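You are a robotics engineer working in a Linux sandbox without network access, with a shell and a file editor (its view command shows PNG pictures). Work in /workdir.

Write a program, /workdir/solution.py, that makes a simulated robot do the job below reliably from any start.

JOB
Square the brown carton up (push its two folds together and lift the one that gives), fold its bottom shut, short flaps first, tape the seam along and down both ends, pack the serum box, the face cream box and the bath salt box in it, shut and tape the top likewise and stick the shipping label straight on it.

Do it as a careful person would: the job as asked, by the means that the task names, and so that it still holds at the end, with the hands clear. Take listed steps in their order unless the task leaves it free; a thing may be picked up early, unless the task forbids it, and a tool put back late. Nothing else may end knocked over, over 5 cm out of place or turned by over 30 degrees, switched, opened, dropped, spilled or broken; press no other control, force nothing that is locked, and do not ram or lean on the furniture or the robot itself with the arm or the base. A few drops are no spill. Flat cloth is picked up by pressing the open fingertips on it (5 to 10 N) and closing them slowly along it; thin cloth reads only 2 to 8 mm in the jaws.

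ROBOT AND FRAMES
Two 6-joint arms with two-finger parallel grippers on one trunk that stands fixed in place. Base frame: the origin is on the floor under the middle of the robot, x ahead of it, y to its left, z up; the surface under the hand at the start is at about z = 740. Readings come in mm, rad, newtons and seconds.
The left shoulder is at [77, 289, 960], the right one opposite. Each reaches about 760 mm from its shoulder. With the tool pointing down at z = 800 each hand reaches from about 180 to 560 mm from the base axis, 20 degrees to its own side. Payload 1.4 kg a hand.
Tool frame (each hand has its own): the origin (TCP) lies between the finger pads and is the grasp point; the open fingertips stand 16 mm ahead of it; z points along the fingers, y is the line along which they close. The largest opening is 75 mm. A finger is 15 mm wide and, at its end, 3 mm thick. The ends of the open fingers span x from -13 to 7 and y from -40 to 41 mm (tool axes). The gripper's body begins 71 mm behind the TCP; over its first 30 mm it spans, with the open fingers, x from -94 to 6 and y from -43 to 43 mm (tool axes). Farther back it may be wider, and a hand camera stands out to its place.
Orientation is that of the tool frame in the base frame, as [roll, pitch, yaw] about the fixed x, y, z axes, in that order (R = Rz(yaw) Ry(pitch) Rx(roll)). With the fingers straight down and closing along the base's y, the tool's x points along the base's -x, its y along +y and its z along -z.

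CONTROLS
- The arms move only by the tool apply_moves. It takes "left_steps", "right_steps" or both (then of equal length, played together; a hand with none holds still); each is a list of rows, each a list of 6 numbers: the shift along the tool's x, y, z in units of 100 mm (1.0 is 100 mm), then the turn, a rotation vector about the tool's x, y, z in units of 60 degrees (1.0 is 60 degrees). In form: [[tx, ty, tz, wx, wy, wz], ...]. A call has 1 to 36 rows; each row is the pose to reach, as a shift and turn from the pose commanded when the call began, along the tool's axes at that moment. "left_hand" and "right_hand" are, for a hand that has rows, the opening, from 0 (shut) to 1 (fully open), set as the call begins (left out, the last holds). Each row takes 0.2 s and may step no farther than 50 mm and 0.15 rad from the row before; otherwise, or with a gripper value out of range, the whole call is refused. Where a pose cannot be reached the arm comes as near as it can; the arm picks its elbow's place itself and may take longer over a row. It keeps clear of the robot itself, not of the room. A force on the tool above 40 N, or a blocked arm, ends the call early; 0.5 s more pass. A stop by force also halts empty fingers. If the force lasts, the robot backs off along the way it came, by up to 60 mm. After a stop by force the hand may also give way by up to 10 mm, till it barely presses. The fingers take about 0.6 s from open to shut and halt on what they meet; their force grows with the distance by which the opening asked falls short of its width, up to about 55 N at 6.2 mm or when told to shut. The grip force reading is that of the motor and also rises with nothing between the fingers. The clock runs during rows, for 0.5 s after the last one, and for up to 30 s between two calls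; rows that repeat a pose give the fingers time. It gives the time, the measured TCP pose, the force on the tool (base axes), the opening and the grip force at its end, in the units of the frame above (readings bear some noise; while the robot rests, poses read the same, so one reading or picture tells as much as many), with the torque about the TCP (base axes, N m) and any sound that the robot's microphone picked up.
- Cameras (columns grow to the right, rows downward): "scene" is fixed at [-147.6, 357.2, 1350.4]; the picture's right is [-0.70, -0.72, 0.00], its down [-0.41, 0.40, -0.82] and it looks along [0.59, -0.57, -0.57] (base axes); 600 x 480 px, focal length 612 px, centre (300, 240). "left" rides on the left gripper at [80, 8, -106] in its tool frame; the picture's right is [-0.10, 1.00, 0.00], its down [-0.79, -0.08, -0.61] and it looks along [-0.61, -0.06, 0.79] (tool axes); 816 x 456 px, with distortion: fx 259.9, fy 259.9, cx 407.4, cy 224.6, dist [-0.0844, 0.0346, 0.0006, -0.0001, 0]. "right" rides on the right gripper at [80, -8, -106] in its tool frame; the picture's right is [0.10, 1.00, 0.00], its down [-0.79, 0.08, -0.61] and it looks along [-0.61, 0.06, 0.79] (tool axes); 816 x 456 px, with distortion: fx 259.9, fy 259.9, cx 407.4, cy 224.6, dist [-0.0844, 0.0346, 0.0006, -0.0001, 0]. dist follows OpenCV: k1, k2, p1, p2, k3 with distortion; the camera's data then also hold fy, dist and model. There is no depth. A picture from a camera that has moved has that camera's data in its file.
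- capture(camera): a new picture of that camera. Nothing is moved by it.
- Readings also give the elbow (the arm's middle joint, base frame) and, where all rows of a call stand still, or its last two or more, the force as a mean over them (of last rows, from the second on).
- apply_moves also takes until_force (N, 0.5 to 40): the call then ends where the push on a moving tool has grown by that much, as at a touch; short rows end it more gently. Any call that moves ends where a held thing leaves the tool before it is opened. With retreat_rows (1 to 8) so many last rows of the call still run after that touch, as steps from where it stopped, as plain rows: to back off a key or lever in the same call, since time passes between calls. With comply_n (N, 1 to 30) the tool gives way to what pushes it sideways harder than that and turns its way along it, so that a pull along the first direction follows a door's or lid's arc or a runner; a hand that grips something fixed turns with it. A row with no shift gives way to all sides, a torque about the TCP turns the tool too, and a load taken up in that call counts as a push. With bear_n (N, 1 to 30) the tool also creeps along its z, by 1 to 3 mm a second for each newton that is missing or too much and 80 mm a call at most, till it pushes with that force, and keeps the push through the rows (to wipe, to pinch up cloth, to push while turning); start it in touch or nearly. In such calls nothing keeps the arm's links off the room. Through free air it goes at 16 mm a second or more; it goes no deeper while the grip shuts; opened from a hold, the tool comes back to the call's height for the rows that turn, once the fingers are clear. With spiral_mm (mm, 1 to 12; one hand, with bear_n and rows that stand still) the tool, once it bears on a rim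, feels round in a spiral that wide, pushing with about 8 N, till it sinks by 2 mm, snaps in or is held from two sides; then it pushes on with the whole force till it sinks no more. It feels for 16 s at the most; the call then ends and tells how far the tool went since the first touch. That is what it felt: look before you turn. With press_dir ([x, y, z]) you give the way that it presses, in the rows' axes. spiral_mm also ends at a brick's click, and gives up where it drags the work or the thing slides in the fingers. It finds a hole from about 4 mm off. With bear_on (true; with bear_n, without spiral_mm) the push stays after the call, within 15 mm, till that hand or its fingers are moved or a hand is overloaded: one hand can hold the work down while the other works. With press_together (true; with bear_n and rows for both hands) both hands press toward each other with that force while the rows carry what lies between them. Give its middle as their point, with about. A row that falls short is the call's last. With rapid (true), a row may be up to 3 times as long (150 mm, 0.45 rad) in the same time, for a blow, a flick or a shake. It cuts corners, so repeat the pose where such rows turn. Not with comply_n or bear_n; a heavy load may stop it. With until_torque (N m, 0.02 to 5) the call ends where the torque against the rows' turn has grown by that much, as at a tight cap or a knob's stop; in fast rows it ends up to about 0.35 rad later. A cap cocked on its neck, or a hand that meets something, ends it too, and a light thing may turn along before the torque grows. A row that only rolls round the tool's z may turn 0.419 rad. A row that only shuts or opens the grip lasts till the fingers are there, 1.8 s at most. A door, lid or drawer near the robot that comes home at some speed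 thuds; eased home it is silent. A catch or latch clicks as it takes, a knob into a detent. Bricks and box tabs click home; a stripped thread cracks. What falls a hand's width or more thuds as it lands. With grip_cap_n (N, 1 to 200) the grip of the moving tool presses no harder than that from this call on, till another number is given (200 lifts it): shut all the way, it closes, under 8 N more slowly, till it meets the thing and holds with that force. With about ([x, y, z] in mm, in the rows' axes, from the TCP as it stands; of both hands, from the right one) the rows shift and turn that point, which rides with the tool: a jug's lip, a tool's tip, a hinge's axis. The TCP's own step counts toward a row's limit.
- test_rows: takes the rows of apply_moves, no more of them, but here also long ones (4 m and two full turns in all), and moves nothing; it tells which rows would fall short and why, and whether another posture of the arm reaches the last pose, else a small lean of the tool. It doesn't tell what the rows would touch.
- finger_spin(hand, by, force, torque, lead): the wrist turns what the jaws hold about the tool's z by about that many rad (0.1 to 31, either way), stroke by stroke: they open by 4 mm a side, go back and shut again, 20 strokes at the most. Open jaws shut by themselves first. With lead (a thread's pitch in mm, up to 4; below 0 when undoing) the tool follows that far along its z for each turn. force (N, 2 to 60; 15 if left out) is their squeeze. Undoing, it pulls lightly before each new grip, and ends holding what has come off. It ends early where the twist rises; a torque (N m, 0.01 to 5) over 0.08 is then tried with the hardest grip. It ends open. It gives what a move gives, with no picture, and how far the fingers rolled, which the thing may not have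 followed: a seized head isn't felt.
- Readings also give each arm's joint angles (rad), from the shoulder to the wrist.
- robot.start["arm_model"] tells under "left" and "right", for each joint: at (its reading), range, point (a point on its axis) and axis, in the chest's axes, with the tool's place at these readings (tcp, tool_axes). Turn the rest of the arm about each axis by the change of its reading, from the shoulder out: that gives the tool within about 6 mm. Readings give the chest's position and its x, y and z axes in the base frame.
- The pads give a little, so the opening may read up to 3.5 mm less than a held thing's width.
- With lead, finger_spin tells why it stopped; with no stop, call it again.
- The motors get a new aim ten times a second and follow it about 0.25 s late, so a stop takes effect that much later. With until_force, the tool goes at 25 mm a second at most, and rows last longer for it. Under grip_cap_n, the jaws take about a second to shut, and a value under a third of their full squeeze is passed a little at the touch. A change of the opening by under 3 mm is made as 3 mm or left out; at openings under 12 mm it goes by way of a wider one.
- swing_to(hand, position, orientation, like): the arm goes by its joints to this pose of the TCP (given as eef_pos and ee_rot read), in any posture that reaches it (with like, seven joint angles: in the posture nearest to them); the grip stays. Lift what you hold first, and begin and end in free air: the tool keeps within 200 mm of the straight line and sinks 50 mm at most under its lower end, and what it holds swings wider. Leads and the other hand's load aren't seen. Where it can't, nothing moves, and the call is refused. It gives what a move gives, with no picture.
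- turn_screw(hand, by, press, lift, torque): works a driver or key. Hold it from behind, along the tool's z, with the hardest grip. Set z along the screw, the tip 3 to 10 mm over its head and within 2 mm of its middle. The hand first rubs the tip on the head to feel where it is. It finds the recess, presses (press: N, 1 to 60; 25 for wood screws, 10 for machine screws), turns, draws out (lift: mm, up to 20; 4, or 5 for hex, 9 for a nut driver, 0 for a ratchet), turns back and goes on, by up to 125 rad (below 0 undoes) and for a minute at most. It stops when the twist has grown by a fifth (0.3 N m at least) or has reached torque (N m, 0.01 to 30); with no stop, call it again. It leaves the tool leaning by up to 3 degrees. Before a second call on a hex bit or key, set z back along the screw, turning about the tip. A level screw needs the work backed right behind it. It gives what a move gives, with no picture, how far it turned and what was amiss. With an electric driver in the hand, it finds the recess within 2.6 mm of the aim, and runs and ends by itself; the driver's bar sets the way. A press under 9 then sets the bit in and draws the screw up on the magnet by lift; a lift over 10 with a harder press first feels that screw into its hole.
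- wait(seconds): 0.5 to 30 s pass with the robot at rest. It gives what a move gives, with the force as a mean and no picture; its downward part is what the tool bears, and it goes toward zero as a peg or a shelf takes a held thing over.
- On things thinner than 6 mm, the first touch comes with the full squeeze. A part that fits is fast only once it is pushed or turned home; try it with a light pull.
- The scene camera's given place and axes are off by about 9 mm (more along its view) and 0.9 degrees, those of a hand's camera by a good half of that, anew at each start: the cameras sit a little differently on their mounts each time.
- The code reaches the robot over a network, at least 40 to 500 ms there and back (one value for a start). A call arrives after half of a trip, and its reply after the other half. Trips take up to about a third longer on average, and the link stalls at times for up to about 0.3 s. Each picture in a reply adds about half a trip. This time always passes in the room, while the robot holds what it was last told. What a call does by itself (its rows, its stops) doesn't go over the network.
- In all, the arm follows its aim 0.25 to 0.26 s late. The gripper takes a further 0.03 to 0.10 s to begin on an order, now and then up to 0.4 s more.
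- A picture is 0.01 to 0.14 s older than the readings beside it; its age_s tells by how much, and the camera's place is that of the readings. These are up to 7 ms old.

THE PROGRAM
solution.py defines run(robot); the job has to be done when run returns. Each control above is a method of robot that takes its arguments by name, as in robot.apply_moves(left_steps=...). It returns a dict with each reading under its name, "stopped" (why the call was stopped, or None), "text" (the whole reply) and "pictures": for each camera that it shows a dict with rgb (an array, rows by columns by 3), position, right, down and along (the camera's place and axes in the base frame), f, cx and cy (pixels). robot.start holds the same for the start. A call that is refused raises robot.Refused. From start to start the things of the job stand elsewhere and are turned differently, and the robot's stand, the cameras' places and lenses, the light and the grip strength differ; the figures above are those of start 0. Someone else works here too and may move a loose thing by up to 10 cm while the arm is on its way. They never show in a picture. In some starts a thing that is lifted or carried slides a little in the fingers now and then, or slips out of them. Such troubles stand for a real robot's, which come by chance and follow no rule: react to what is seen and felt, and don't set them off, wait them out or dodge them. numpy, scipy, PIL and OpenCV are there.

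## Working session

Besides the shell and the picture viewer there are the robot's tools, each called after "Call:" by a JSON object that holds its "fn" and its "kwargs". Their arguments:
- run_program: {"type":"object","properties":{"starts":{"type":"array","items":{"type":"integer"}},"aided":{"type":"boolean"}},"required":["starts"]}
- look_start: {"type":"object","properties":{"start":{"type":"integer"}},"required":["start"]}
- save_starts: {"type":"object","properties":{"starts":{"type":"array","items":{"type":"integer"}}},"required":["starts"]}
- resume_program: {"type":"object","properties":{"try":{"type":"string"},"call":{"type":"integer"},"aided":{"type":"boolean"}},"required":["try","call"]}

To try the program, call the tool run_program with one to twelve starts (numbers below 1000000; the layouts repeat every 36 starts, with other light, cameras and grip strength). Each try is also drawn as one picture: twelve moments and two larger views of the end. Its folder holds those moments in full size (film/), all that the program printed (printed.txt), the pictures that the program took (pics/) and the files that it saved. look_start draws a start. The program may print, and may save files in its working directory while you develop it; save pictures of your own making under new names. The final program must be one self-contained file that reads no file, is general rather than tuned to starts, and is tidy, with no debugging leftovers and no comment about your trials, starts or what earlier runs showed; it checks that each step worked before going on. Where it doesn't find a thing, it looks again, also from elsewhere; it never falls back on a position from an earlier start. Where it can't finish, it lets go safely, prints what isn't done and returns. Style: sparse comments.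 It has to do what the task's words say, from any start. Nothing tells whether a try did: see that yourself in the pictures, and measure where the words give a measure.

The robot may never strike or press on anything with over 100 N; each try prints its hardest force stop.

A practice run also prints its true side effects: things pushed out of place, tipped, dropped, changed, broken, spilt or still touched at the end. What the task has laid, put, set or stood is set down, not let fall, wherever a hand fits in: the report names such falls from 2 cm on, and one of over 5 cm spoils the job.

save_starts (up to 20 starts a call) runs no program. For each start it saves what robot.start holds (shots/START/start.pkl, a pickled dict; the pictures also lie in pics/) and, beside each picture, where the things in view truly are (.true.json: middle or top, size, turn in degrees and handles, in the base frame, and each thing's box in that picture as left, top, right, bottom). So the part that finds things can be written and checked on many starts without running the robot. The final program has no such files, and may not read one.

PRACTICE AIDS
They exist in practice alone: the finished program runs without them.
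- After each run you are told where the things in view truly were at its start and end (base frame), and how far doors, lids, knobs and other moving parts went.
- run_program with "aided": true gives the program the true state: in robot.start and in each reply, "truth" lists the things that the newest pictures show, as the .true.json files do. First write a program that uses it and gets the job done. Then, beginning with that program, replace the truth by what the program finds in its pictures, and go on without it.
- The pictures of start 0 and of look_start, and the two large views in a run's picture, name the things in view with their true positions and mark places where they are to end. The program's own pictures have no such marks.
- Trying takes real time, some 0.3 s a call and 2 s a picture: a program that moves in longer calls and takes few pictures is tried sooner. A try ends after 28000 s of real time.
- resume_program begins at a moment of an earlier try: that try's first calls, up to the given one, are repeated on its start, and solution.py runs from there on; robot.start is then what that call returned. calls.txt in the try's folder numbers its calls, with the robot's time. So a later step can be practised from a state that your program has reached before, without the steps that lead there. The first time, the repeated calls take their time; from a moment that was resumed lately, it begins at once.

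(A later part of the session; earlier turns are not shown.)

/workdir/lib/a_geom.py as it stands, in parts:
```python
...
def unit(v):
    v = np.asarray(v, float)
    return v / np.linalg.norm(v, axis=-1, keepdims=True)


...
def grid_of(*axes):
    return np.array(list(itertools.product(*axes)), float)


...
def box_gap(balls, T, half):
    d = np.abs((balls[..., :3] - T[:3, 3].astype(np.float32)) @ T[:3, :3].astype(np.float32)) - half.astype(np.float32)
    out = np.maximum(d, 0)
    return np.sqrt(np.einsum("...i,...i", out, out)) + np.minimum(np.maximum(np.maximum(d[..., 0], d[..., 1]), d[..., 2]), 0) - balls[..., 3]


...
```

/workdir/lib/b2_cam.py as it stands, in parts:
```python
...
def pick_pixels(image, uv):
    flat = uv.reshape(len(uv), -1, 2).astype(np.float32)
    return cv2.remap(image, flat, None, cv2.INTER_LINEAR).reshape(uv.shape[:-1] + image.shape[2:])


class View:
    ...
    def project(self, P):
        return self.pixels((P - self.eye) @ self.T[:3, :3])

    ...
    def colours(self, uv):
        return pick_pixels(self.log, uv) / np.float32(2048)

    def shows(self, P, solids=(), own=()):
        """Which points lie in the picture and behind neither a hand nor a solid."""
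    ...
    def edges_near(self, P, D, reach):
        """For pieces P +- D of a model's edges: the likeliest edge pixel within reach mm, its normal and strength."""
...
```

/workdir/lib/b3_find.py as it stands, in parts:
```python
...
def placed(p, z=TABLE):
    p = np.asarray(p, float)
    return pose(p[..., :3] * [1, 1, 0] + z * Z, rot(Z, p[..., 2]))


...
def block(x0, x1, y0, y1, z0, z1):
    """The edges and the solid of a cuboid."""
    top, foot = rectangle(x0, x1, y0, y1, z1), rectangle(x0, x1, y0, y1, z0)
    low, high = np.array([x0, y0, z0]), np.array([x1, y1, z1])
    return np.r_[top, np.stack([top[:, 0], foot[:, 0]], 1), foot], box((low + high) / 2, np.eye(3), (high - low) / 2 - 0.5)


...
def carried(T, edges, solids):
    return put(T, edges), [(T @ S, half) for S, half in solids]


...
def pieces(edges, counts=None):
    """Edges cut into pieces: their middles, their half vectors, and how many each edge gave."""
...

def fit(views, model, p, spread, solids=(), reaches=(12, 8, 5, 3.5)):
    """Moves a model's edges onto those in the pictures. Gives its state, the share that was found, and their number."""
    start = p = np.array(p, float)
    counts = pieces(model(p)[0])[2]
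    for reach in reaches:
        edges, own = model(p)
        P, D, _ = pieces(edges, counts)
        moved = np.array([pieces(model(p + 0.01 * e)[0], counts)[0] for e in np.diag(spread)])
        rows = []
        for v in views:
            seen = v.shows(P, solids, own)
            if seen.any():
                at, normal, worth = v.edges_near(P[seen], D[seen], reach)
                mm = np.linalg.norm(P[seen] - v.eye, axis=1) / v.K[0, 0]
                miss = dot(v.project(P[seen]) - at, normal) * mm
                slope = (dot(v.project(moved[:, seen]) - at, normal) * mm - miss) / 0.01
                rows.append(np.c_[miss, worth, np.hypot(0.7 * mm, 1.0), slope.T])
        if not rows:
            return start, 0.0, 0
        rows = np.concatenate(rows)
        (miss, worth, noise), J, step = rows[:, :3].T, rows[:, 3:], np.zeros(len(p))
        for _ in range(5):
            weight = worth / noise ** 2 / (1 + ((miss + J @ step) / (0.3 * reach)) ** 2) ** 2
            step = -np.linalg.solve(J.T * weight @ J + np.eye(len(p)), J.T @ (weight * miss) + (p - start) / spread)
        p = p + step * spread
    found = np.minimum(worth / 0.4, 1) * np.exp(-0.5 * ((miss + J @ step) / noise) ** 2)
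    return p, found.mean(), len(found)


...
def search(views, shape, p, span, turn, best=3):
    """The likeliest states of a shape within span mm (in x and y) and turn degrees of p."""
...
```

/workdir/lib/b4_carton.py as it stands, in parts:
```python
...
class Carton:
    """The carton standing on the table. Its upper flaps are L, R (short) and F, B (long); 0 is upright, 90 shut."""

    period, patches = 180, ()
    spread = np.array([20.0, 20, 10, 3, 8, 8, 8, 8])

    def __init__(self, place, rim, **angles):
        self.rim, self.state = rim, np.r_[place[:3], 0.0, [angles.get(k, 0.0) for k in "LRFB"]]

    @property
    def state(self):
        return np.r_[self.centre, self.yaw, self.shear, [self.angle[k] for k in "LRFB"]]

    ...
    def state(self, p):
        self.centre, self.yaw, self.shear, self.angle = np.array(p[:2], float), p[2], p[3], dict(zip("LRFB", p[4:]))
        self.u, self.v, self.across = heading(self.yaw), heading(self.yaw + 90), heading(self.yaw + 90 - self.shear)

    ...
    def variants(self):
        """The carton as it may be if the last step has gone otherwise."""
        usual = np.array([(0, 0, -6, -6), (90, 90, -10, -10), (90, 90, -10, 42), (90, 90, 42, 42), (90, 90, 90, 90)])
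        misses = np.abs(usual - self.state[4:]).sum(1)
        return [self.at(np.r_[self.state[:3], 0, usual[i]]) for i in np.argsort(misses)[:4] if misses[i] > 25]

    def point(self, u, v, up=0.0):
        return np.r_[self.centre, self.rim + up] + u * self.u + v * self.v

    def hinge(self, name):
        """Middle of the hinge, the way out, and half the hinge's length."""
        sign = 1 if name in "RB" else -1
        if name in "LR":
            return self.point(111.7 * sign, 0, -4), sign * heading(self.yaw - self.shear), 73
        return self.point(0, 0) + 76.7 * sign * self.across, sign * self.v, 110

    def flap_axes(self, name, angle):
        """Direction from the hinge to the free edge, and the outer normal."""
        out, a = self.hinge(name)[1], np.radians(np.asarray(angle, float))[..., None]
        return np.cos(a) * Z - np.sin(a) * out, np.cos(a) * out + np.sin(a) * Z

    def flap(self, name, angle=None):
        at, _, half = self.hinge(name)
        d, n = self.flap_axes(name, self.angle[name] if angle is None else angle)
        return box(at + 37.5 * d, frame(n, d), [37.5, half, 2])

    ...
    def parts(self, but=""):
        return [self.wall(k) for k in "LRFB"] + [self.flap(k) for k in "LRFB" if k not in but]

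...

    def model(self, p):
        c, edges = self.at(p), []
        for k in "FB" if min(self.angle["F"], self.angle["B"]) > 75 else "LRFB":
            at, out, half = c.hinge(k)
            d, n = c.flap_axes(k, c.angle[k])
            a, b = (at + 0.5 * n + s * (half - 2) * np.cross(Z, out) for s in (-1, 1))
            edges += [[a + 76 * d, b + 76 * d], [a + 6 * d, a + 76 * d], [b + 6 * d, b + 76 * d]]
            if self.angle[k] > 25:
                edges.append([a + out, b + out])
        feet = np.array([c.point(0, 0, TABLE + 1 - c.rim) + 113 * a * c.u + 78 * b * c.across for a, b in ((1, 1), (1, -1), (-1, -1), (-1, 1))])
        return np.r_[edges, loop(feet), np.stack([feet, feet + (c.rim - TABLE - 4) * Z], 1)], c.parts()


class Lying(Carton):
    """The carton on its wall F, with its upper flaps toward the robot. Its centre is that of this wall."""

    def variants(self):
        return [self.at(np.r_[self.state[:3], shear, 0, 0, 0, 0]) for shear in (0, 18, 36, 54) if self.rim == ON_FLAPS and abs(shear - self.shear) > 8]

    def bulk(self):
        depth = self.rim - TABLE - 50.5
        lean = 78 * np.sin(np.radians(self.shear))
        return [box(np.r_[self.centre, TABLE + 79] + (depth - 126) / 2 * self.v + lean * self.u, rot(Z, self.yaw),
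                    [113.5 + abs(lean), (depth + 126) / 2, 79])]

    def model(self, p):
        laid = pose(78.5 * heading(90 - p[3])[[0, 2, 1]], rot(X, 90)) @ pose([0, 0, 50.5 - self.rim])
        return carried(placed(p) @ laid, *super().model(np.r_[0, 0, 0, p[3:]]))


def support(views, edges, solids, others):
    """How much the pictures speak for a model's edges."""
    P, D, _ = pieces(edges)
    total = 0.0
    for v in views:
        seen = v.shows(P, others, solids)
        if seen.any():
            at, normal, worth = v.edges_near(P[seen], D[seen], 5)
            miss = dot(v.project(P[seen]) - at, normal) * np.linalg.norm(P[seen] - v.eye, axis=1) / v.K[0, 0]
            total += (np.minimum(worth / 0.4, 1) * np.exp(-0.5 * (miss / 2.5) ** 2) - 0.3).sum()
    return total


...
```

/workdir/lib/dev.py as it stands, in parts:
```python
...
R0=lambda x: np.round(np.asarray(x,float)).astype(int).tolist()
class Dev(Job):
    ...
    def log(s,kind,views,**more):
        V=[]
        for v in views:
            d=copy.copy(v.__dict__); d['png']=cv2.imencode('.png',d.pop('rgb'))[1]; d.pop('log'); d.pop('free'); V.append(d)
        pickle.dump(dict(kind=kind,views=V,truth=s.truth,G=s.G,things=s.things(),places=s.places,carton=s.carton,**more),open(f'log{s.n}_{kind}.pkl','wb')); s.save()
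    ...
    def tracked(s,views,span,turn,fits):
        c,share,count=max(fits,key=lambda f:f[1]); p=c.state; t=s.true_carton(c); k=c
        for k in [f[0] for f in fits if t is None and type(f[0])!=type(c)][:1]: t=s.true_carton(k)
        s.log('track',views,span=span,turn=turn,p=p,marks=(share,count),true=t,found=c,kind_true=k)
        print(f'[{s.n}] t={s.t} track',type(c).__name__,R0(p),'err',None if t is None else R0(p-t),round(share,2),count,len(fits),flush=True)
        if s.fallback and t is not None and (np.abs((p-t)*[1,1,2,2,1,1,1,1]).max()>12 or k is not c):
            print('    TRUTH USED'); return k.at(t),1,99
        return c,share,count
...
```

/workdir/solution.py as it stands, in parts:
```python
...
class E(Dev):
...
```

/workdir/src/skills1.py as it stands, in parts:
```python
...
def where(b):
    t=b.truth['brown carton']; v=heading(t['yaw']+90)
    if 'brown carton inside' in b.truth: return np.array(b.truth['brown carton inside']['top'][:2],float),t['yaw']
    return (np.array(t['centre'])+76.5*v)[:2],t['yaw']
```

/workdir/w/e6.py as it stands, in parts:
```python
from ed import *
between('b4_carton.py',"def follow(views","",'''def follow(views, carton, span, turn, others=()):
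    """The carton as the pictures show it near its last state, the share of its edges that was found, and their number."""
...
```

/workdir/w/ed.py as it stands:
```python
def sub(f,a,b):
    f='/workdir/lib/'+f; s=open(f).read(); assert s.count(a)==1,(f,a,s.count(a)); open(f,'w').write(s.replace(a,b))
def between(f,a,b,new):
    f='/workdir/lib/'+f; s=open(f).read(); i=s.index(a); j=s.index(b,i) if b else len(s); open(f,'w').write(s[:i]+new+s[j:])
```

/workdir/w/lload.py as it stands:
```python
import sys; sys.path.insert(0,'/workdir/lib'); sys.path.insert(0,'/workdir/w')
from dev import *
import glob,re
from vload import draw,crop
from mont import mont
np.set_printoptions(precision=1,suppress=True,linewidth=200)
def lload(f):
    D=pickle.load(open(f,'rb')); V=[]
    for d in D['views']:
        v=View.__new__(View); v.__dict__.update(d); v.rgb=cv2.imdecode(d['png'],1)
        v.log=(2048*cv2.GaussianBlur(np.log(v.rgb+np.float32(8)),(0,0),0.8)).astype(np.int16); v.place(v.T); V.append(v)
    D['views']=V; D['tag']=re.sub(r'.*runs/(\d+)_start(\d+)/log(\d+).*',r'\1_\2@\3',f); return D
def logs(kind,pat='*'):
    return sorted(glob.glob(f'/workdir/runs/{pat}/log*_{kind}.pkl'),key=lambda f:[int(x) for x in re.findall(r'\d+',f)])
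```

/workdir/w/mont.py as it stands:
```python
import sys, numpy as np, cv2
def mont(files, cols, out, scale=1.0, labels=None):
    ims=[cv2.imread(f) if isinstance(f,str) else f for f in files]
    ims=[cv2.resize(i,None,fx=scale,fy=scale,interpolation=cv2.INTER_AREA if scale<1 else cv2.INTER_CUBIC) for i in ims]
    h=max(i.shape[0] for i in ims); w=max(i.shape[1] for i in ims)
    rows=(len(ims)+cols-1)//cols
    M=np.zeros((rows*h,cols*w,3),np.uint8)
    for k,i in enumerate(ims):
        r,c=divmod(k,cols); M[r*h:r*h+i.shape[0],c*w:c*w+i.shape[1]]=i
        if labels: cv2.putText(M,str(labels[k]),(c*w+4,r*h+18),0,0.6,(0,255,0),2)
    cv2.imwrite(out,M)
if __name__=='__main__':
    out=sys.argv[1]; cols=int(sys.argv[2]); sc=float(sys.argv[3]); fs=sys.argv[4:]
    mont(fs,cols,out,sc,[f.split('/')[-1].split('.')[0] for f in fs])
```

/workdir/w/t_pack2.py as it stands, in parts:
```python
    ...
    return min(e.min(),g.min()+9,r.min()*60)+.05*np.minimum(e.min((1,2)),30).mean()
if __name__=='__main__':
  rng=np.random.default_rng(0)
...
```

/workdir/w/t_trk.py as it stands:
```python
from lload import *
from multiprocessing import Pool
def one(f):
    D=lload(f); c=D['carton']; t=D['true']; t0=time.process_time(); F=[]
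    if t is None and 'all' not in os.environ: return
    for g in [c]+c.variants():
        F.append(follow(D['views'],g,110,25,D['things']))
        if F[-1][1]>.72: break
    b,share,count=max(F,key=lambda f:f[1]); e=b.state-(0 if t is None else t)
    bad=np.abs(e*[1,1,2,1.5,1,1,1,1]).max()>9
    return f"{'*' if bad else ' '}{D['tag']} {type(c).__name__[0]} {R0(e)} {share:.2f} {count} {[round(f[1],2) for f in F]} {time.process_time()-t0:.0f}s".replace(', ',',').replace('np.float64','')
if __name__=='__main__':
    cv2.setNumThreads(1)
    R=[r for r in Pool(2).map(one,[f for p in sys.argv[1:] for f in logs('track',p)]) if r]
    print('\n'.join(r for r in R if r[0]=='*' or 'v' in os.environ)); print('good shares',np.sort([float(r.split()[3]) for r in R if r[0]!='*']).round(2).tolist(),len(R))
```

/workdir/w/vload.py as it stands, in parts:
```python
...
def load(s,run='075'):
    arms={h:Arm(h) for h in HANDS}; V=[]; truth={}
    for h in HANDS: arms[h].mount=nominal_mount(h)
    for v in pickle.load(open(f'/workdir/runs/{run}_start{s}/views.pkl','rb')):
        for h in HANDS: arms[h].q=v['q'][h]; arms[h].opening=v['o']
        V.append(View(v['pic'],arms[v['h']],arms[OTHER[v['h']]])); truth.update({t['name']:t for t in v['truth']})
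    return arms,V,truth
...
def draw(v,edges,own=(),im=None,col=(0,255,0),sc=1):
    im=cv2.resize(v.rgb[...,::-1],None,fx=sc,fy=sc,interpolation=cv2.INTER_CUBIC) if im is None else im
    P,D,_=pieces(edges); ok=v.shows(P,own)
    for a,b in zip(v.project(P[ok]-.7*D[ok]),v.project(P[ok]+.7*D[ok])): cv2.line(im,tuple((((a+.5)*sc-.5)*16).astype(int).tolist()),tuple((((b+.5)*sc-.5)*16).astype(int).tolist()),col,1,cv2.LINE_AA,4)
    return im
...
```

View /workdir/w/a.png

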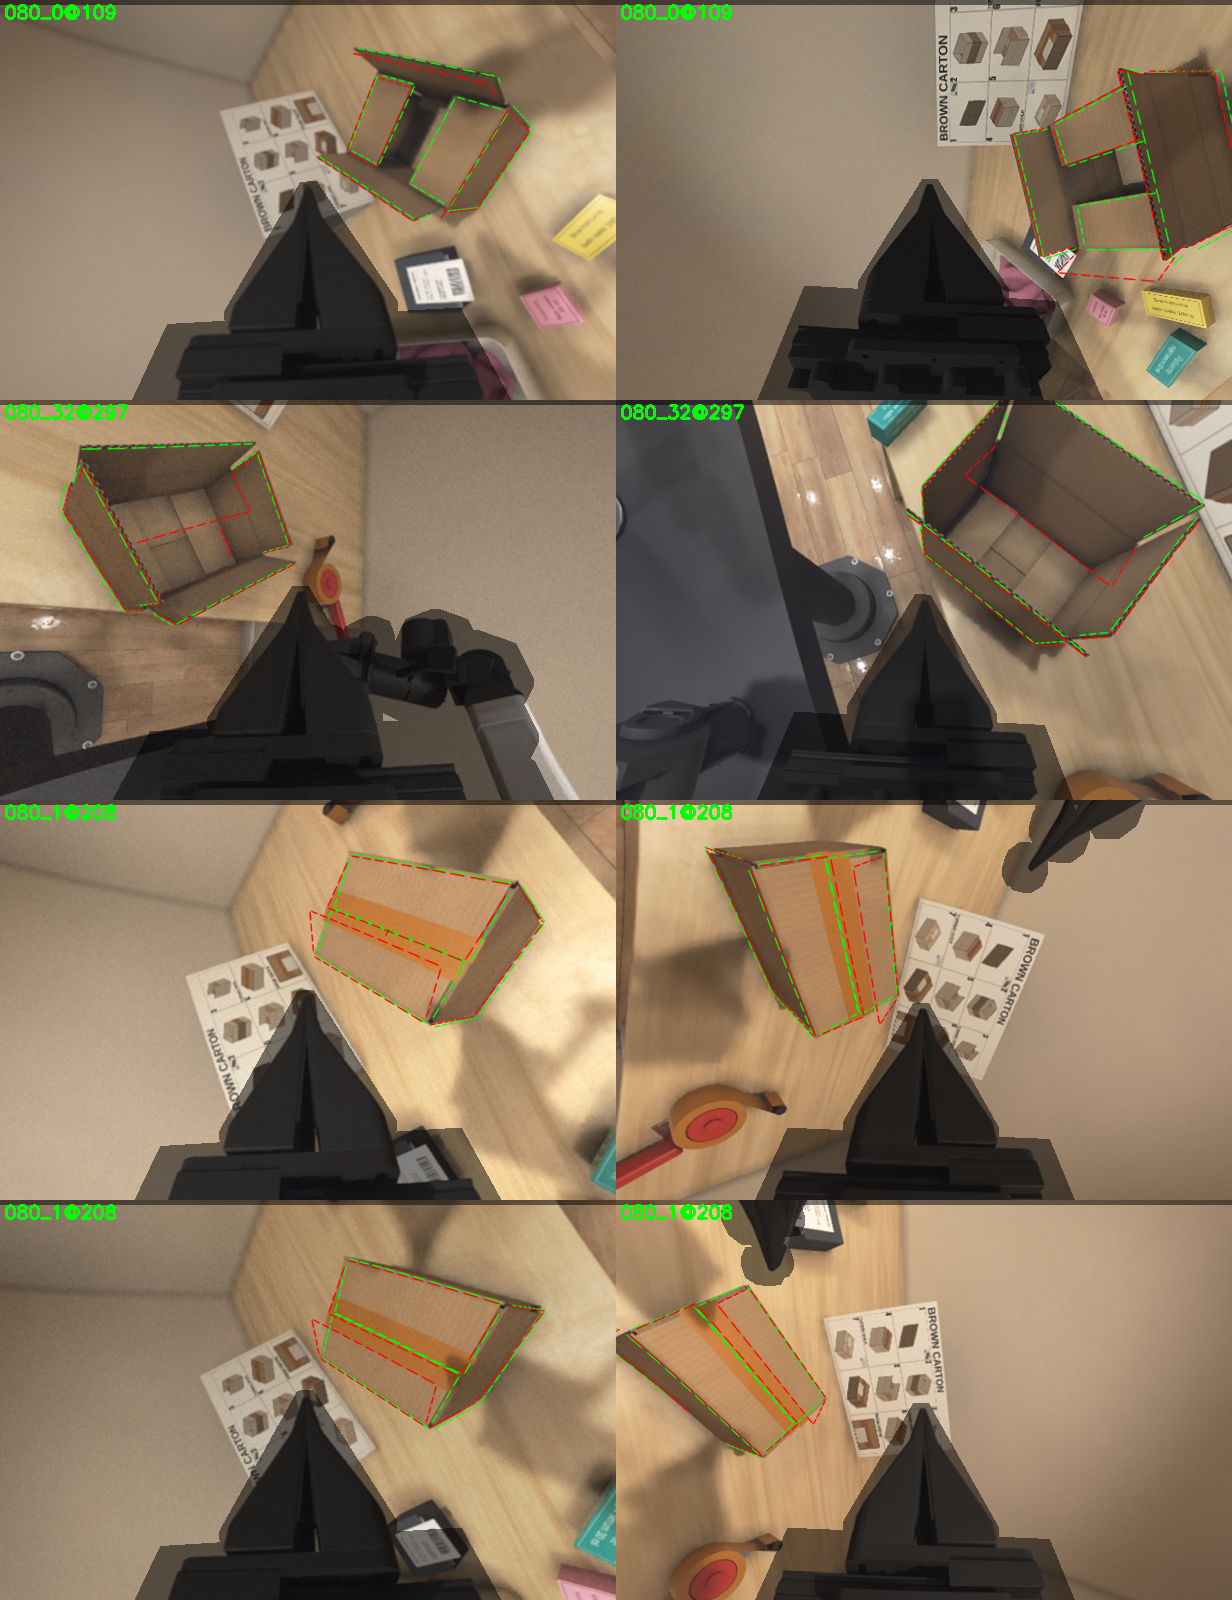

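```bash
cd /workdir/w; cat > t_flapfeat.py <<'E'
from lload import *
from multiprocessing import Pool
ANG=np.arange(-34,101,2.)
def one(f):
    D=lload(f); t=D['true']
    if t is None: return
    c=(D.get('kind_true') or D['carton']).at(t); V=D['views'][:2]
    if isinstance(c,Lying): return
    p,share,count=fit(V,c.model,t,c.spread*[1,1,1,1,.1,.1,.1,.1],D['things'],(8,6,5,3.5)); c=c.at(p); out=[]
    G=[]
    for v in V:
        g=np.linalg.norm(np.stack([cv2.Sobel(v.log.astype(np.float32),-1,*d)/4/2048 for d in((1,0),(0,1))]),axis=(0,3)); G.append(cv2.dilate(g,np.ones((5,5))))
    for k in 'LRFB':
        if k in 'LR' and max(t[6:])>60: continue
        at,o,half=c.hinge(k); side=np.cross(Z,o); solids=c.parts(k); R=[]
        far=c.at(np.r_[p[:4],[(-170 if j==k else c.angle[j]) for j in 'LRFB']]); E=far.model(far.state)[0]; E=E[np.linalg.norm(E.mean(1)-far.flap(k)[0][:3,3],axis=1)>0]
        d,n=far.flap_axes(k,-170); E=E[box_gap(np.c_[E.mean(1),0*E[:,0,0]],*far.flap(k))>3]
        Po,Do,_=pieces(E); Po=np.r_[Po-.66*Do,Po,Po+.66*Do]; Do=np.r_[Do,Do,Do]; O=[]
        for v in V:
            s=v.shows(Po,D['things'],solids); O.append((v.project(Po[s]),unit(v.project(Po[s]+Do[s])-v.project(Po[s]-Do[s])+1e-9)))
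        for a in ANG:
            d,n=c.flap_axes(k,a); A,B=(at+.5*n+s*(half-2)*side for s in(-1,1))
            P,Dd,cn=pieces(np.array([[A+76*d,B+76*d],[A+6*d,A+76*d],[B+6*d,B+76*d]])); kind=np.repeat([0,1,1],cn)
            g=grid_of(np.linspace(12,66,6),np.linspace(10-half,half-10,int(half/7))); F=at+g[:,:1]*d+g[:,1:]*side; row=[]
            for v,(ou,od),gr in zip(V,O,G):
                s=v.shows(P,D['things'],solids); e=np.zeros((0,5))
                if s.any():
                    m,nm,w=v.edges_near(P[s],Dd[s],5); uv=v.project(P[s]); miss=dot(uv-m,nm)*np.linalg.norm(P[s]-v.eye,axis=1)/v.K[0,0]
                    dd=m[:,None]-ou[None]; dup=((np.abs(dot(dd,nm[:,None]))<2.5)&(np.linalg.norm(dd,axis=-1)<7)&(np.abs(nm@od.T)<.35)).any(1)
                    e=np.c_[miss,w,dup,kind[s],np.linalg.norm(v.project(P[s]+Dd[s])-v.project(P[s]-Dd[s]),axis=1)]
                s=v.shows(F,D['things'],solids); fc=np.zeros((0,7))
                if s.any():
                    uv=v.project(F[s]); fc=np.c_[pick_pixels(gr,uv),v.colours(uv)-v.arm.wood,g[s],np.abs(unit(F[s]-v.eye)@n)]
                row.append((e.astype(np.float32),fc.astype(np.float32)))
            R.append(row)
        out.append((D['tag'],k,t[4+'LRFB'.index(k)],t,R))
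    return out
if __name__=='__main__':
    cv2.setNumThreads(1)
    R=[x for r in Pool(2).map(one,[f for p in sys.argv[1:] for f in logs('track',p)]) if r for x in r]
    pickle.dump(R,open('flapfeat.pkl','wb')); print(len(R))
E
time python t_flapfeat.py '080_*'
cat > t_flapscore.py <<'E'
import pickle,numpy as np,itertools
R=pickle.load(open('flapfeat.pkl','rb')); ANG=np.arange(-34,101,2.)
def curve(rows,w0,w1,c,sig,dup,lam,g0,mu):
    S=[]
    for row in rows:
        s=0
        for e,f in row:
            if len(e):
                v=np.clip((e[:,1]-w0)/(w1-w0),0,1)*np.exp(-.5*(e[:,0]/sig)**2)-c
                s+=(v*np.where(e[:,2]>0,dup,1)).sum()
            if len(f):
                wt=np.clip((f[:,6]-.15)/.3,0,1)
                s-=lam*(wt*np.clip((f[:,0]-g0)/g0,0,1)).sum()
                ch=np.c_[f[:,1]-f[:,2],f[:,3]-f[:,2]]; s-=mu*(wt*np.clip(np.linalg.norm(ch-[.1,-.07],axis=1)/.15-1,0,1)).sum()
        S.append(s)
    return np.array(S)
def ev(par,show=False):
    M=[]
    for tag,k,a,t,rows in R:
        if min(t[6:])>80: continue
        S=curve(rows,*par); near=np.abs(ANG-a)<=7; m=S[near].max()-S[np.abs(ANG-a)>12].max(); M.append(m/ (np.abs(S[near].max())+8))
        if show and m<3: print(tag,k,round(a),'best',ANG[S.argmax()],round(S[near].max(),1),round(m,1))
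    M=np.array(M); return int((M<0).sum()),round(float(np.percentile(M,3)),2),round(float(np.percentile(M,10)),2),len(M)
if __name__=='__main__':
    base=[0,.4,.3,2.5,1,0,.2,0]; print(base,ev(base))
    for ch in ({4:0},{0:.2,1:.7},{0:.3,1:.8},{0:.2,1:.7,4:0},{0:.2,1:.7,4:0,2:.15},{0:.2,1:.7,4:0,5:.2},{0:.2,1:.7,4:0,5:.4},{0:.2,1:.7,4:1,5:.4},{0:.2,1:.7,4:0,5:.3,6:.12},{0:.2,1:.7,4:0,5:.3,6:.3},{0:.2,1:.7,4:0,5:.3,7:.3}):
        p=list(base)
        for i,v in ch.items(): p[i]=v
        print(p,ev(p))
E
python t_flapscore.py
```

```text
290
[0, 0.4, 0.3, 2.5, 1, 0, 0.2, 0] (54, -0.53, -0.35, 244)
[0, 0.4, 0.3, 2.5, 0, 0, 0.2, 0] (53, -0.49, -0.28, 244)
[0.2, 0.7, 0.3, 2.5, 1, 0, 0.2, 0] (20, -0.15, 0.05, 244)
[0.3, 0.8, 0.3, 2.5, 1, 0, 0.2, 0] (9, -0.04, 0.17, 244)
[0.2, 0.7, 0.3, 2.5, 0, 0, 0.2, 0] (16, -0.13, 0.09, 244)
[0.2, 0.7, 0.15, 2.5, 0, 0, 0.2, 0] (36, -0.34, -0.1, 244)
[0.2, 0.7, 0.3, 2.5, 0, 0.2, 0.2, 0] (28, -0.29, -0.04, 244)
[0.2, 0.7, 0.3, 2.5, 0, 0.4, 0.2, 0] (41, -0.44, -0.16, 244)
[0.2, 0.7, 0.3, 2.5, 1, 0.4, 0.2, 0] (41, -0.44, -0.18, 244)
[0.2, 0.7, 0.3, 2.5, 0, 0.3, 0.12, 0] (39, -0.45, -0.2, 244)
[0.2, 0.7, 0.3, 2.5, 0, 0.3, 0.3, 0] (24, -0.24, 0.01, 244)
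[0.2, 0.7, 0.3, 2.5, 0, 0.3, 0.2, 0.3] (48, -0.51, -0.28, 244)
real	1m18.678s
user	2m21.730s
sys	0m1.501s
```

```bash
cd /workdir/w; cat > t_fs2.py <<'E'
from t_flapscore import *
from multiprocessing import Pool
if __name__=='__main__':
    P=[[w0,w1,c,sig,dup,0,.2,0] for (w0,w1) in ((.3,.8),(.4,.8),(.4,.9),(.5,.85),(.45,.7)) for c in (.1,.2,.3) for sig in (2.5,4) for dup in (0,1)]
    O=Pool(2).map(ev,P)
    for p,o in sorted(zip(P,O),key=lambda x:-x[1][1]-.5*x[1][2])[:10]: print(p,o)
    b=max(zip(P,O),key=lambda x:x[1][1]+.5*x[1][2])[0]
    for lam,g0 in ((.1,.3),(.2,.4),(.2,.6),(.4,.6)): p=list(b); p[5:7]=lam,g0; print(p,ev(p))
    ev(b,True)
    T=np.concatenate([e[:,1] for tag,k,a,t,rows in R for e,f in rows[np.abs(ANG-a).argmin()] if len(e)]); F=np.concatenate([e[:,1] for tag,k,a,t,rows in R for i in np.flatnonzero(np.abs(ANG-a)>15)[::5] for e,f in rows[i] if len(e)])
    print(np.histogram(T,np.linspace(0,1,11))[0]/len(T)*100,np.histogram(F,np.linspace(0,1,11))[0]/len(F)*100,sep='\n')
E
time python t_fs2.py
```

```text
[0.5, 0.85, 0.3, 4, 0, 0, 0.2, 0] (1, 0.13, 0.24, 244)
[0.5, 0.85, 0.3, 2.5, 1, 0, 0.2, 0] (1, 0.11, 0.27, 244)
[0.5, 0.85, 0.3, 2.5, 0, 0, 0.2, 0] (1, 0.11, 0.26, 244)
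[0.4, 0.9, 0.3, 2.5, 0, 0, 0.2, 0] (1, 0.11, 0.25, 244)
[0.4, 0.9, 0.3, 4, 0, 0, 0.2, 0] (1, 0.12, 0.23, 244)
[0.4, 0.9, 0.3, 2.5, 1, 0, 0.2, 0] (1, 0.09, 0.27, 244)
[0.5, 0.85, 0.3, 4, 1, 0, 0.2, 0] (2, 0.08, 0.23, 244)
[0.4, 0.9, 0.3, 4, 1, 0, 0.2, 0] (1, 0.08, 0.22, 244)
[0.4, 0.8, 0.3, 2.5, 0, 0, 0.2, 0] (3, 0.06, 0.23, 244)
[0.4, 0.8, 0.3, 2.5, 1, 0, 0.2, 0] (6, 0.04, 0.21, 244)
[0.5, 0.85, 0.3, 4, 0, 0.1, 0.3, 0] (2, 0.12, 0.27, 244)
[0.5, 0.85, 0.3, 4, 0, 0.2, 0.4, 0] (5, 0.11, 0.26, 244)
[0.5, 0.85, 0.3, 4, 0, 0.2, 0.6, 0] (2, 0.13, 0.25, 244)
[0.5, 0.85, 0.3, 4, 0, 0.4, 0.6, 0] (2, 0.14, 0.24, 244)
080_0@109 L 95 best 80.0 6.3 -3.0
080_0@133 L 94 best 90.0 2.3 2.0
080_0@133 R 93 best 94.0 2.7 2.5
080_0@168 L 94 best 94.0 1.4 2.5
080_0@168 R 93 best 94.0 0.4 2.7
080_1@121 L 98 best 94.0 8.4 2.5
080_1@133 R 88 best 84.0 4.0 1.3
080_1@145 L 91 best 88.0 -0.3 2.0
080_9@165 R 90 best 90.0 0.4 2.6
080_9@185 L 93 best 94.0 0.4 1.1
080_9@205 L 93 best 94.0 0.6 1.5
080_9@225 L 93 best 88.0 -0.3 1.7
080_17@91 L 105 best 100.0 9.0 2.8
080_17@115 L 98 best 98.0 2.6 1.3
080_23@191 L 91 best 90.0 1.0 0.7
080_23@191 R 92 best 88.0 0.2 2.3
080_23@194 L 91 best 90.0 1.0 0.7
080_23@194 R 92 best 88.0 0.2 2.3
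080_30@121 L 94 best 92.0 1.7 2.3
080_30@121 R 95 best 94.0 3.2 1.4
080_32@150 L 93 best 86.0 8.3 2.8
080_32@162 L 93 best 82.0 1.4 0.2
080_32@175 L 93 best 90.0 -0.3 1.6
080_32@459 L 93 best 92.0 2.5 2.5
080_32@471 L 92 best 92.0 2.1 1.1
080_32@483 L 92 best 92.0 1.7 2.1
080_32@493 L 92 best 92.0 -0.1 1.5
080_32@493 R 90 best 90.0 2.1 2.5
080_32@505 L 92 best 88.0 2.4 2.3
[ 8.07499081  5.75909815  2.25462566  2.18110526  3.03884328  4.86459993
  8.67540743 18.34334028 42.60507291  4.20291631]
[21.89958767 25.03248514 15.23680899  9.60025374  6.39266603  4.82314784
  5.22013158  6.07855776  5.21706212  0.49929914]
real	1m29.091s
user	2m40.070s
sys	0m0.273s
```

```bash
cd /workdir/w; cat > e11.py <<'E'
from ed import *
sub('b3_find.py','''def fit(views, model, p, spread, solids=(), reaches=(12, 8, 5, 3.5)):
    """Moves a model's edges onto those in the pictures. Gives its state, the share that was found, and their number."""''','''def fit(views, model, p, spread, solids=(), reaches=(12, 8, 5, 3.5), faint=0.0):
    """Moves a model's edges onto those in the pictures that are more than faint. Gives its state, the share that was found, and their number."""''')
sub('b3_find.py','''rows.append(np.c_[miss, worth, np.hypot''','''rows.append(np.c_[miss, np.maximum(worth - faint, 0), np.hypot''')
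between('b4_carton.py','    def model(self, p):\n        c, edges','        feet =','''    def flap_edges(self, name, angle):
        at, out, half = self.hinge(name)
        d, n = self.flap_axes(name, angle)
        a, b = (at + 0.5 * n + s * (half - 2) * np.cross(Z, out) for s in (-1, 1))
        return [[a + 76 * d, b + 76 * d], [a + 6 * d, a + 76 * d], [b + 6 * d, b + 76 * d], [a + out, b + out]]

    def in_sight(self):
        return "FB" if min(self.angle["F"], self.angle["B"]) > 75 else "LRFB"

    def frame(self):
        return np.eye(4)

    def model(self, p):
        c = self.at(p)
        edges = [edge for k in self.in_sight() for edge in c.flap_edges(k, c.angle[k])[:3 + (self.angle[k] > 25)]]
''')
between('b4_carton.py','def support(',None,'''FAINT = 0.42


def support(views, edges, solids, others):
    """How much the pictures speak for each of several sets of edges, which are cut up alike."""
    counts = pieces(edges[0])[2]
    P, D = (np.concatenate(part) for part in zip(*(pieces(e, counts)[:2] for e in edges)))
    total = np.zeros(len(P))
    for v in views:
        seen = v.shows(P, others, solids)
        if seen.any():
            at, normal, worth = v.edges_near(P[seen], D[seen], 5)
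            miss = dot(v.project(P[seen]) - at, normal) * np.linalg.norm(P[seen] - v.eye, axis=1) / v.K[0, 0]
            total[seen] += np.clip((worth - FAINT) / 0.45, 0, 1) * np.exp(-0.5 * (miss / 3) ** 2) - 0.27
    return total.reshape(len(edges), -1).sum(1)


def follow(views, carton, span, turn, others=()):
    """The carton as the pictures show it near its last state, the share of its edges that was found, and their number."""
    refit = lambda c, p, *reaches: fit(views, c.model, p, c.spread, others, reaches, FAINT)
    last = carton.state
    starts = [last] + [p for p, _ in search(views, carton, last, span, turn)]
    carton = carton.at(max((refit(carton, p, 12, 8, 5) for p in starts), key=lambda f: f[1])[0])
    if not isinstance(carton, Lying):
        angles = np.arange(-34.0, 106, 2)
        for k in "FBLR":
            if k in carton.in_sight():
                worth = support(views, np.array([carton.flap_edges(k, a)[:3] for a in angles]), carton.parts(k), others)
                carton.angle[k] = angles[np.argmax(worth - np.minimum(0.1 * np.abs(angles - last[4 + "LRFB".index(k)]), 3))]
    p, share, count = refit(carton, carton.state, 8, 6, 5, 3.5)
    return carton.at(p), share, count
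''')
sub('b4_carton.py','''    def frame(self):
        return np.eye(4)

''','')
E
python e11.py; sed -i 's/if F\[-1\]\[1\]>.72: break/if F[-1][1]>.6: break/' t_trk.py; time python t_trk.py '080_*'
```

```text
*080_0@109 C [7,-1,0,0,-11,1,2,2] 0.44 186 [(0.44),(0.44),(0.44),(0.44)] 3s
*080_0@133 C [4,-3,0,-1,-9,1,1,-2] 0.53 178 [(0.53),(0.53),(0.53),(0.47)] 3s
*080_0@231 C [3,1,0,0,-5,-9,-4,-2] 0.50 161 [(0.5),(0.5),(0.5),(0.5)] 3s
*080_1@77 L [0,-9,0,-3,1,4,-6,-1] 0.41 172 [(0.41),(0.39),(0.21),(0.12)] 3s
*080_1@90 L [1,10,0,5,7,0,0,-4] 0.51 155 [(0.51),(0.33),(0.18),(0.17)] 2s
*080_1@174 C [2,-4,0,1,-106,-55,-108,-74] 0.42 129 [(0.39),(0.33),(0.4),(0.42)] 3s
*080_1@177 C [2,-3,0,-1,-105,-48,-108,-22] 0.33 304 [(0.33),(0.33),(0.31),(0.33)] 5s
*080_1@205 C [3,-1,0,3,-104,-48,-103,-73] 0.43 128 [(0.37),(0.37),(0.38),(0.43)] 3s
*080_1@208 C [3,-2,0,2,-106,-51,-100,-63] 0.30 265 [(0.27),(0.3),(0.3),(0.27)] 5s
*080_1@236 C [3,-2,1,3,-106,-50,-104,-74] 0.43 131 [(0.38),(0.39),(0.43),(0.43)] 3s
*080_1@239 C [3,-3,2,2,-108,-50,11,-63] 0.30 308 [(0.29),(0.3),(0.3),(0.3)] 5s
*080_1@242 C [3,-2,1,1,-10,-7,12,10] 0.38 358 [(0.35),(0.3),(0.3),(0.38)] 6s
*080_1@270 C [3,-4,0,0,-111,-47,-80,-75] 0.40 135 [(0.37),(0.34),(0.4),(0.4)] 3s
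*080_30@161 C [1,-2,-1,-1,0,0,15,-14] 0.41 135 [(0.41),(0.37),(0.36),(0.38)] 2s
*080_30@189 C [1,-1,-1,-2,0,0,15,-15] 0.42 134 [(0.42),(0.38),(0.39),(0.38)] 2s
*080_30@217 C [1,-2,-1,-1,-110,-61,15,-76] 0.42 153 [(0.39),(0.4),(0.4),(0.42)] 2s
*080_30@245 C [0,-1,-1,-2,0,0,15,-14] 0.41 135 [(0.41),(0.37),(0.37),(0.36)] 2s
*080_32@150 C [1,-7,0,0,-18,1,3,-6] 0.45 183 [(0.45),(0.45),(0.44),(0.44)] 2s
*080_32@203 C [1,-4,-1,-1,-112,-65,-109,-121] 0.38 122 [(0.36),(0.34),(0.35),(0.38)] 2s
*080_32@231 C [4,-1,1,1,-108,-63,-113,-106] 0.37 119 [(0.35),(0.32),(0.29),(0.37)] 3s
*080_32@241 C [3,-1,0,2,0,0,10,8] 0.34 135 [(0.34),(0.29),(0.24),(0.3)] 3s
*080_32@267 C [4,-2,1,1,-109,-50,-109,-77] 0.42 134 [(0.42),(0.42),(0.42),(0.29)] 3s
good shares [0.4, 0.41, 0.45, 0.45, 0.45, 0.45, 0.46, 0.46, 0.46, 0.47, 0.47, 0.48, 0.48, 0.48, 0.49, 0.49, 0.5, 0.51, 0.51, 0.51, 0.51, 0.51, 0.51, 0.52, 0.52, 0.52, 0.52, 0.53, 0.53, 0.53, 0.53, 0.53, 0.54, 0.54, 0.54, 0.54, 0.54, 0.54, 0.55, 0.55, 0.56, 0.56, 0.56, 0.56, 0.57, 0.57, 0.58, 0.58, 0.58, 0.58, 0.58, 0.58, 0.59, 0.59, 0.6, 0.6, 0.6, 0.6, 0.6, 0.6, 0.61, 0.61, 0.61, 0.61, 0.62, 0.62, 0.62, 0.62, 0.65, 0.65, 0.68, 0.69] 94
real	2m9.560s
user	4m3.144s
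sys	0m2.960s
```

```bash
cd /workdir/w; cat > t_show2.py <<'E'
from lload import *
ims=[];lab=[]
for tag in sys.argv[1:]:
    r,s,n=re.findall(r'\d+',tag); D=lload(glob.glob(f'/workdir/runs/{r}_start{s}/log{n}_*.pkl')[0]); c=D['carton']
    b,share,count=max([follow(D['views'],g,110,25,D['things']) for g in [c]+c.variants()],key=lambda f:f[1]); print(tag,R0(b.state),share,R0(c.state))
    for v in D['views'][:2]:
        im=v.rgb[...,::-1].copy(); im[v.free==0]//=2
        if 'raw' not in os.environ: im=draw(v,*b.model(b.state),im=im,col=(0,0,255))
        ims.append(im[:330,100:716]); lab.append(tag)
mont(ims,2,'a.png',1.0,lab)
E
python t_show2.py 080_1@174 080_32@267 080_30@161 080_0@109
```

```text
080_1@174 [462, -216, -57, 2, -14, 36, -17, 16] 0.4154887344272599 [459, -217, -57, 1, 91, 88, 90, 90]
080_32@267 [472, -222, -51, 1, -16, 43, -18, 13] 0.4187744060324991 [457, -217, -57, 1, 94, 93, 90, 90]
080_30@161 [453, -202, -57, 1, 94, 95, 105, 76] 0.40997489866342424 [451, -201, -57, 1, 94, 95, 90, 90]
080_0@109 [458, -201, -58, -1, 84, 94, -6, -9] 0.44372520376550095 [453, -201, -59, -2, 91, 91, -9, -13]
```

View /workdir/w/a.png

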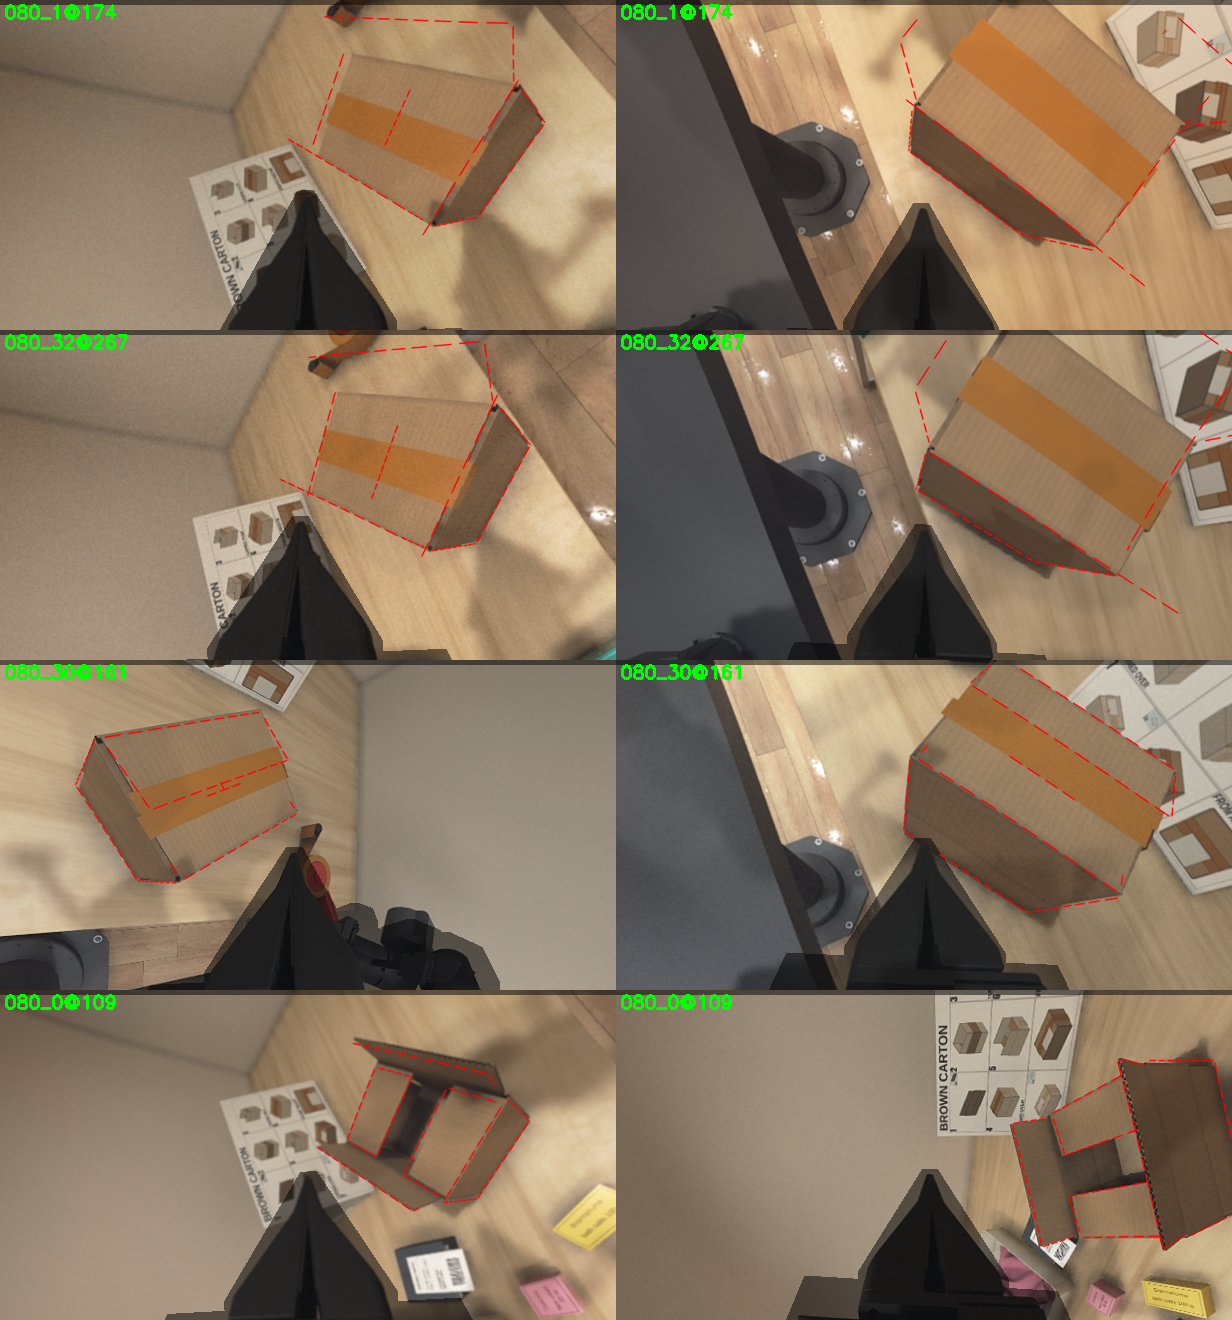

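```bash
cd /workdir/w; cat > e12.py <<'E'
from ed import *
between('b4_carton.py','    def in_sight(self):','        feet =','''    def model(self, p):
        c = self.at(p)
        edges = [edge for k in "LRFB" for edge in c.flap_edges(k, c.angle[k])[:3 + (self.angle[k] > 25)]]
''')
sub('b4_carton.py','''    period, patches = 180, ()
''','''    period, patches, faint = 180, (), 0.42
''')
sub('b4_carton.py','''FAINT = 0.42


''','')
sub('b4_carton.py','''(worth - FAINT)''','''(worth - Carton.faint)''')
sub('b4_carton.py',''', (90, 90, 42, 42), (90, 90, 90, 90)])
        misses = np.abs(usual - self.state[4:]).sum(1)
        return [self.at(np.r_[self.state[:3], 0, usual[i]]) for i in np.argsort(misses)[:4] if misses[i] > 25]
''',''', (90, 90, 42, 42)])
        return [self.at(np.r_[self.state[:3], 0, angles]) for angles in usual if np.abs(angles - self.state[4:]).sum() > 25]
''')
sub('b4_carton.py','''class Lying(Carton):''','''class Sealed(Carton):
    """The standing carton with its upper flaps taped shut."""

    faint = 0.12

    def __init__(self, place, rim):
        super().__init__(place, rim, **dict.fromkeys("LRFB", 90.0))

    def variants(self):
        return []

    def model(self, p):
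        edges, solid = block(-113, 113, -78, 78, 1, self.rim - TABLE + 1)
        return carried(placed(p), edges, [solid])

    def tape_shares(self, views):
        """How much of the seam, and of the end walls below it, shows the tape's colour; nan where they are not seen."""
        lines = [[self.point(u, 0, 1) for u in range(-100, 101, 10)]]
        lines += [[self.point(114 * s, 0, -down) for down in range(10, 41, 6)] for s in (-1, 1)]
        shares = []
        for line in lines:
            P, marks = np.array(line)[:, None] + np.array([-62, -50, -6, 0, 6, 50, 62])[:, None] * self.v, []
            for v in views:
                seen, blue = v.shows(P, self.model(self.state)[1]).all(1), v.colours(v.project(P)) @ [-1, 0, 1]
                if np.linalg.norm(v.project(P[0, 3]) - v.project(P[-1, 3])) > 7:
                    marks += list(np.sort(blue[seen][:, [0, 1, 5, 6]])[:, 1] - blue[seen, 2:5].mean(1) > 0.2)
            shares.append(np.mean(marks) if len(marks) > 3 else np.nan)
        return np.array(shares)


class Lying(Carton):''')
between('b4_carton.py','    refit = lambda','    p, share, count = refit','''    refit = lambda c, p, *reaches: fit(views, c.model, p, c.spread, others, reaches, c.faint)
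    last, angles = carton.state, np.arange(-34.0, 106, 2)
    starts = [last] + [p for p, _ in search(views, carton, last, span, turn)]
    carton = carton.at(max((refit(carton, p, 12, 8, 5) for p in starts), key=lambda f: f[1])[0])
    for k in "FBLR" if type(carton) is Carton else "":
        worth = support(views, np.array([carton.flap_edges(k, a)[:3] for a in angles]), carton.parts(k), others)
        carton.angle[k] = angles[np.argmax(worth - np.minimum(0.1 * np.abs(angles - last[4 + "LRFB".index(k)]), 3))]
''')
E
python e12.py; cat > t_sealed.py <<'E'
from lload import *
from multiprocessing import Pool
def one(f):
    D=lload(f); c=D['carton']; t=D['true']
    if t is None or min(t[6:])<35 or isinstance(c,Lying): return
    o=f"{D['tag']} {R0(t[6:])}"
    for faint in (0.0,.12,.25):
        Sealed.faint=faint
        b,share,count=follow(D['views'][:2],Sealed(c.state,c.rim),110,25,D['things']); o+=f" | {R0((b.state-t)[:3])} {share:.2f}"
        if faint==.12: o+=f" {np.round(b.tape_shares(D['views'][:2]),2).tolist()}"
    return o.replace(', ',',')
if __name__=='__main__':
    cv2.setNumThreads(1)
    print('\n'.join(r for r in Pool(2).map(one,[f for p in sys.argv[1:] for f in logs('track',p)]) if r))
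E
python t_sealed.py '080_*' | awk '{split($2,a,/[\[,\]]/); if (a[2]>75 || NR%3==0) print}'
```

```text
080_0@191 [90,90] | [0,2,0] 0.66 | [0,2,0] 0.64 [0.31,0.0,nan] | [0,2,0] 0.61
080_0@214 [90,90] | [2,2,0] 0.69 | [2,2,0] 0.66 [0.31,0.0,nan] | [2,2,0] 0.62
080_0@231 [90,90] | [2,3,0] 0.68 | [2,3,0] 0.66 [0.31,0.0,nan] | [2,3,0] 0.61
080_1@145 [46,42] | [1,-5,0] 0.55 | [-1,-3,0] 0.46 [0.0,0.0,nan] | [-1,-3,0] 0.45
080_1@174 [90,90] | [1,0,1] 0.53 | [1,0,1] 0.50 [1.0,0.0,nan] | [1,0,1] 0.46
080_1@177 [90,90] | [1,0,1] 0.53 | [1,0,1] 0.50 [1.0,0.0,nan] | [1,0,1] 0.46
080_1@205 [90,90] | [2,0,-1] 0.56 | [2,0,-1] 0.53 [1.0,0.0,nan] | [2,0,-1] 0.49
080_1@208 [90,90] | [2,0,-1] 0.56 | [2,0,-1] 0.53 [1.0,0.0,nan] | [2,0,-1] 0.49
080_1@236 [90,90] | [2,0,-1] 0.57 | [1,0,-1] 0.54 [1.0,0.0,nan] | [1,-1,-1] 0.50
080_1@239 [90,90] | [2,0,-1] 0.57 | [1,0,-1] 0.54 [1.0,0.0,nan] | [1,-1,-1] 0.50
080_1@242 [90,90] | [2,0,-1] 0.57 | [1,0,-1] 0.54 [1.0,0.0,nan] | [1,-1,-1] 0.50
080_1@270 [90,90] | [2,0,1] 0.56 | [2,0,1] 0.52 [1.0,0.0,nan] | [2,0,1] 0.48
080_9@143 [46,46] | [4,-3,0] 0.54 | [4,-3,0] 0.49 [0.0,0.0,nan] | [4,-3,0] 0.44
080_9@205 [46,46] | [1,0,0] 0.57 | [1,0,0] 0.53 [0.0,0.0,nan] | [1,0,0] 0.50
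080_17@138 [90,90] | [0,1,0] 0.69 | [0,1,0] 0.68 [0.34,0.0,nan] | [0,1,0] 0.64
080_17@161 [90,90] | [1,0,0] 0.64 | [1,0,0] 0.61 [0.34,0.0,nan] | [1,0,0] 0.57
080_17@184 [90,90] | [1,1,0] 0.63 | [1,0,0] 0.61 [0.34,0.0,nan] | [1,0,0] 0.57
080_17@207 [90,90] | [3,0,0] 0.53 | [3,-1,0] 0.50 [0.33,0.0,nan] | [3,-4,0] 0.51
080_23@191 [48,44] | [1,2,-2] 0.47 | [1,2,-2] 0.42 [0.0,0.0,nan] | [1,2,-2] 0.36
080_30@161 [90,90] | [1,-2,-1] 0.63 | [1,-2,-2] 0.57 [1.0,0.0,nan] | [1,-3,-2] 0.52
080_30@189 [90,90] | [1,-2,-2] 0.56 | [1,-2,-2] 0.52 [1.0,0.0,nan] | [1,-2,-2] 0.48
080_30@217 [90,90] | [1,-3,-1] 0.63 | [1,-2,-1] 0.59 [1.0,0.0,nan] | [1,-3,-1] 0.53
080_30@245 [90,90] | [0,-2,-2] 0.56 | [0,-2,-2] 0.52 [1.0,0.0,nan] | [0,-2,-2] 0.48
080_32@203 [90,90] | [3,0,0] 0.56 | [3,0,0] 0.54 [1.0,0.0,nan] | [3,0,0] 0.50
080_32@231 [90,90] | [2,0,0] 0.52 | [2,0,0] 0.49 [1.0,0.0,nan] | [2,0,0] 0.46
080_32@241 [90,90] | [2,0,0] 0.51 | [2,0,0] 0.48 [1.0,0.0,nan] | [2,0,0] 0.45
080_32@267 [90,90] | [3,0,1] 0.66 | [3,0,1] 0.63 [1.0,0.17,nan] | [3,0,1] 0.58
```

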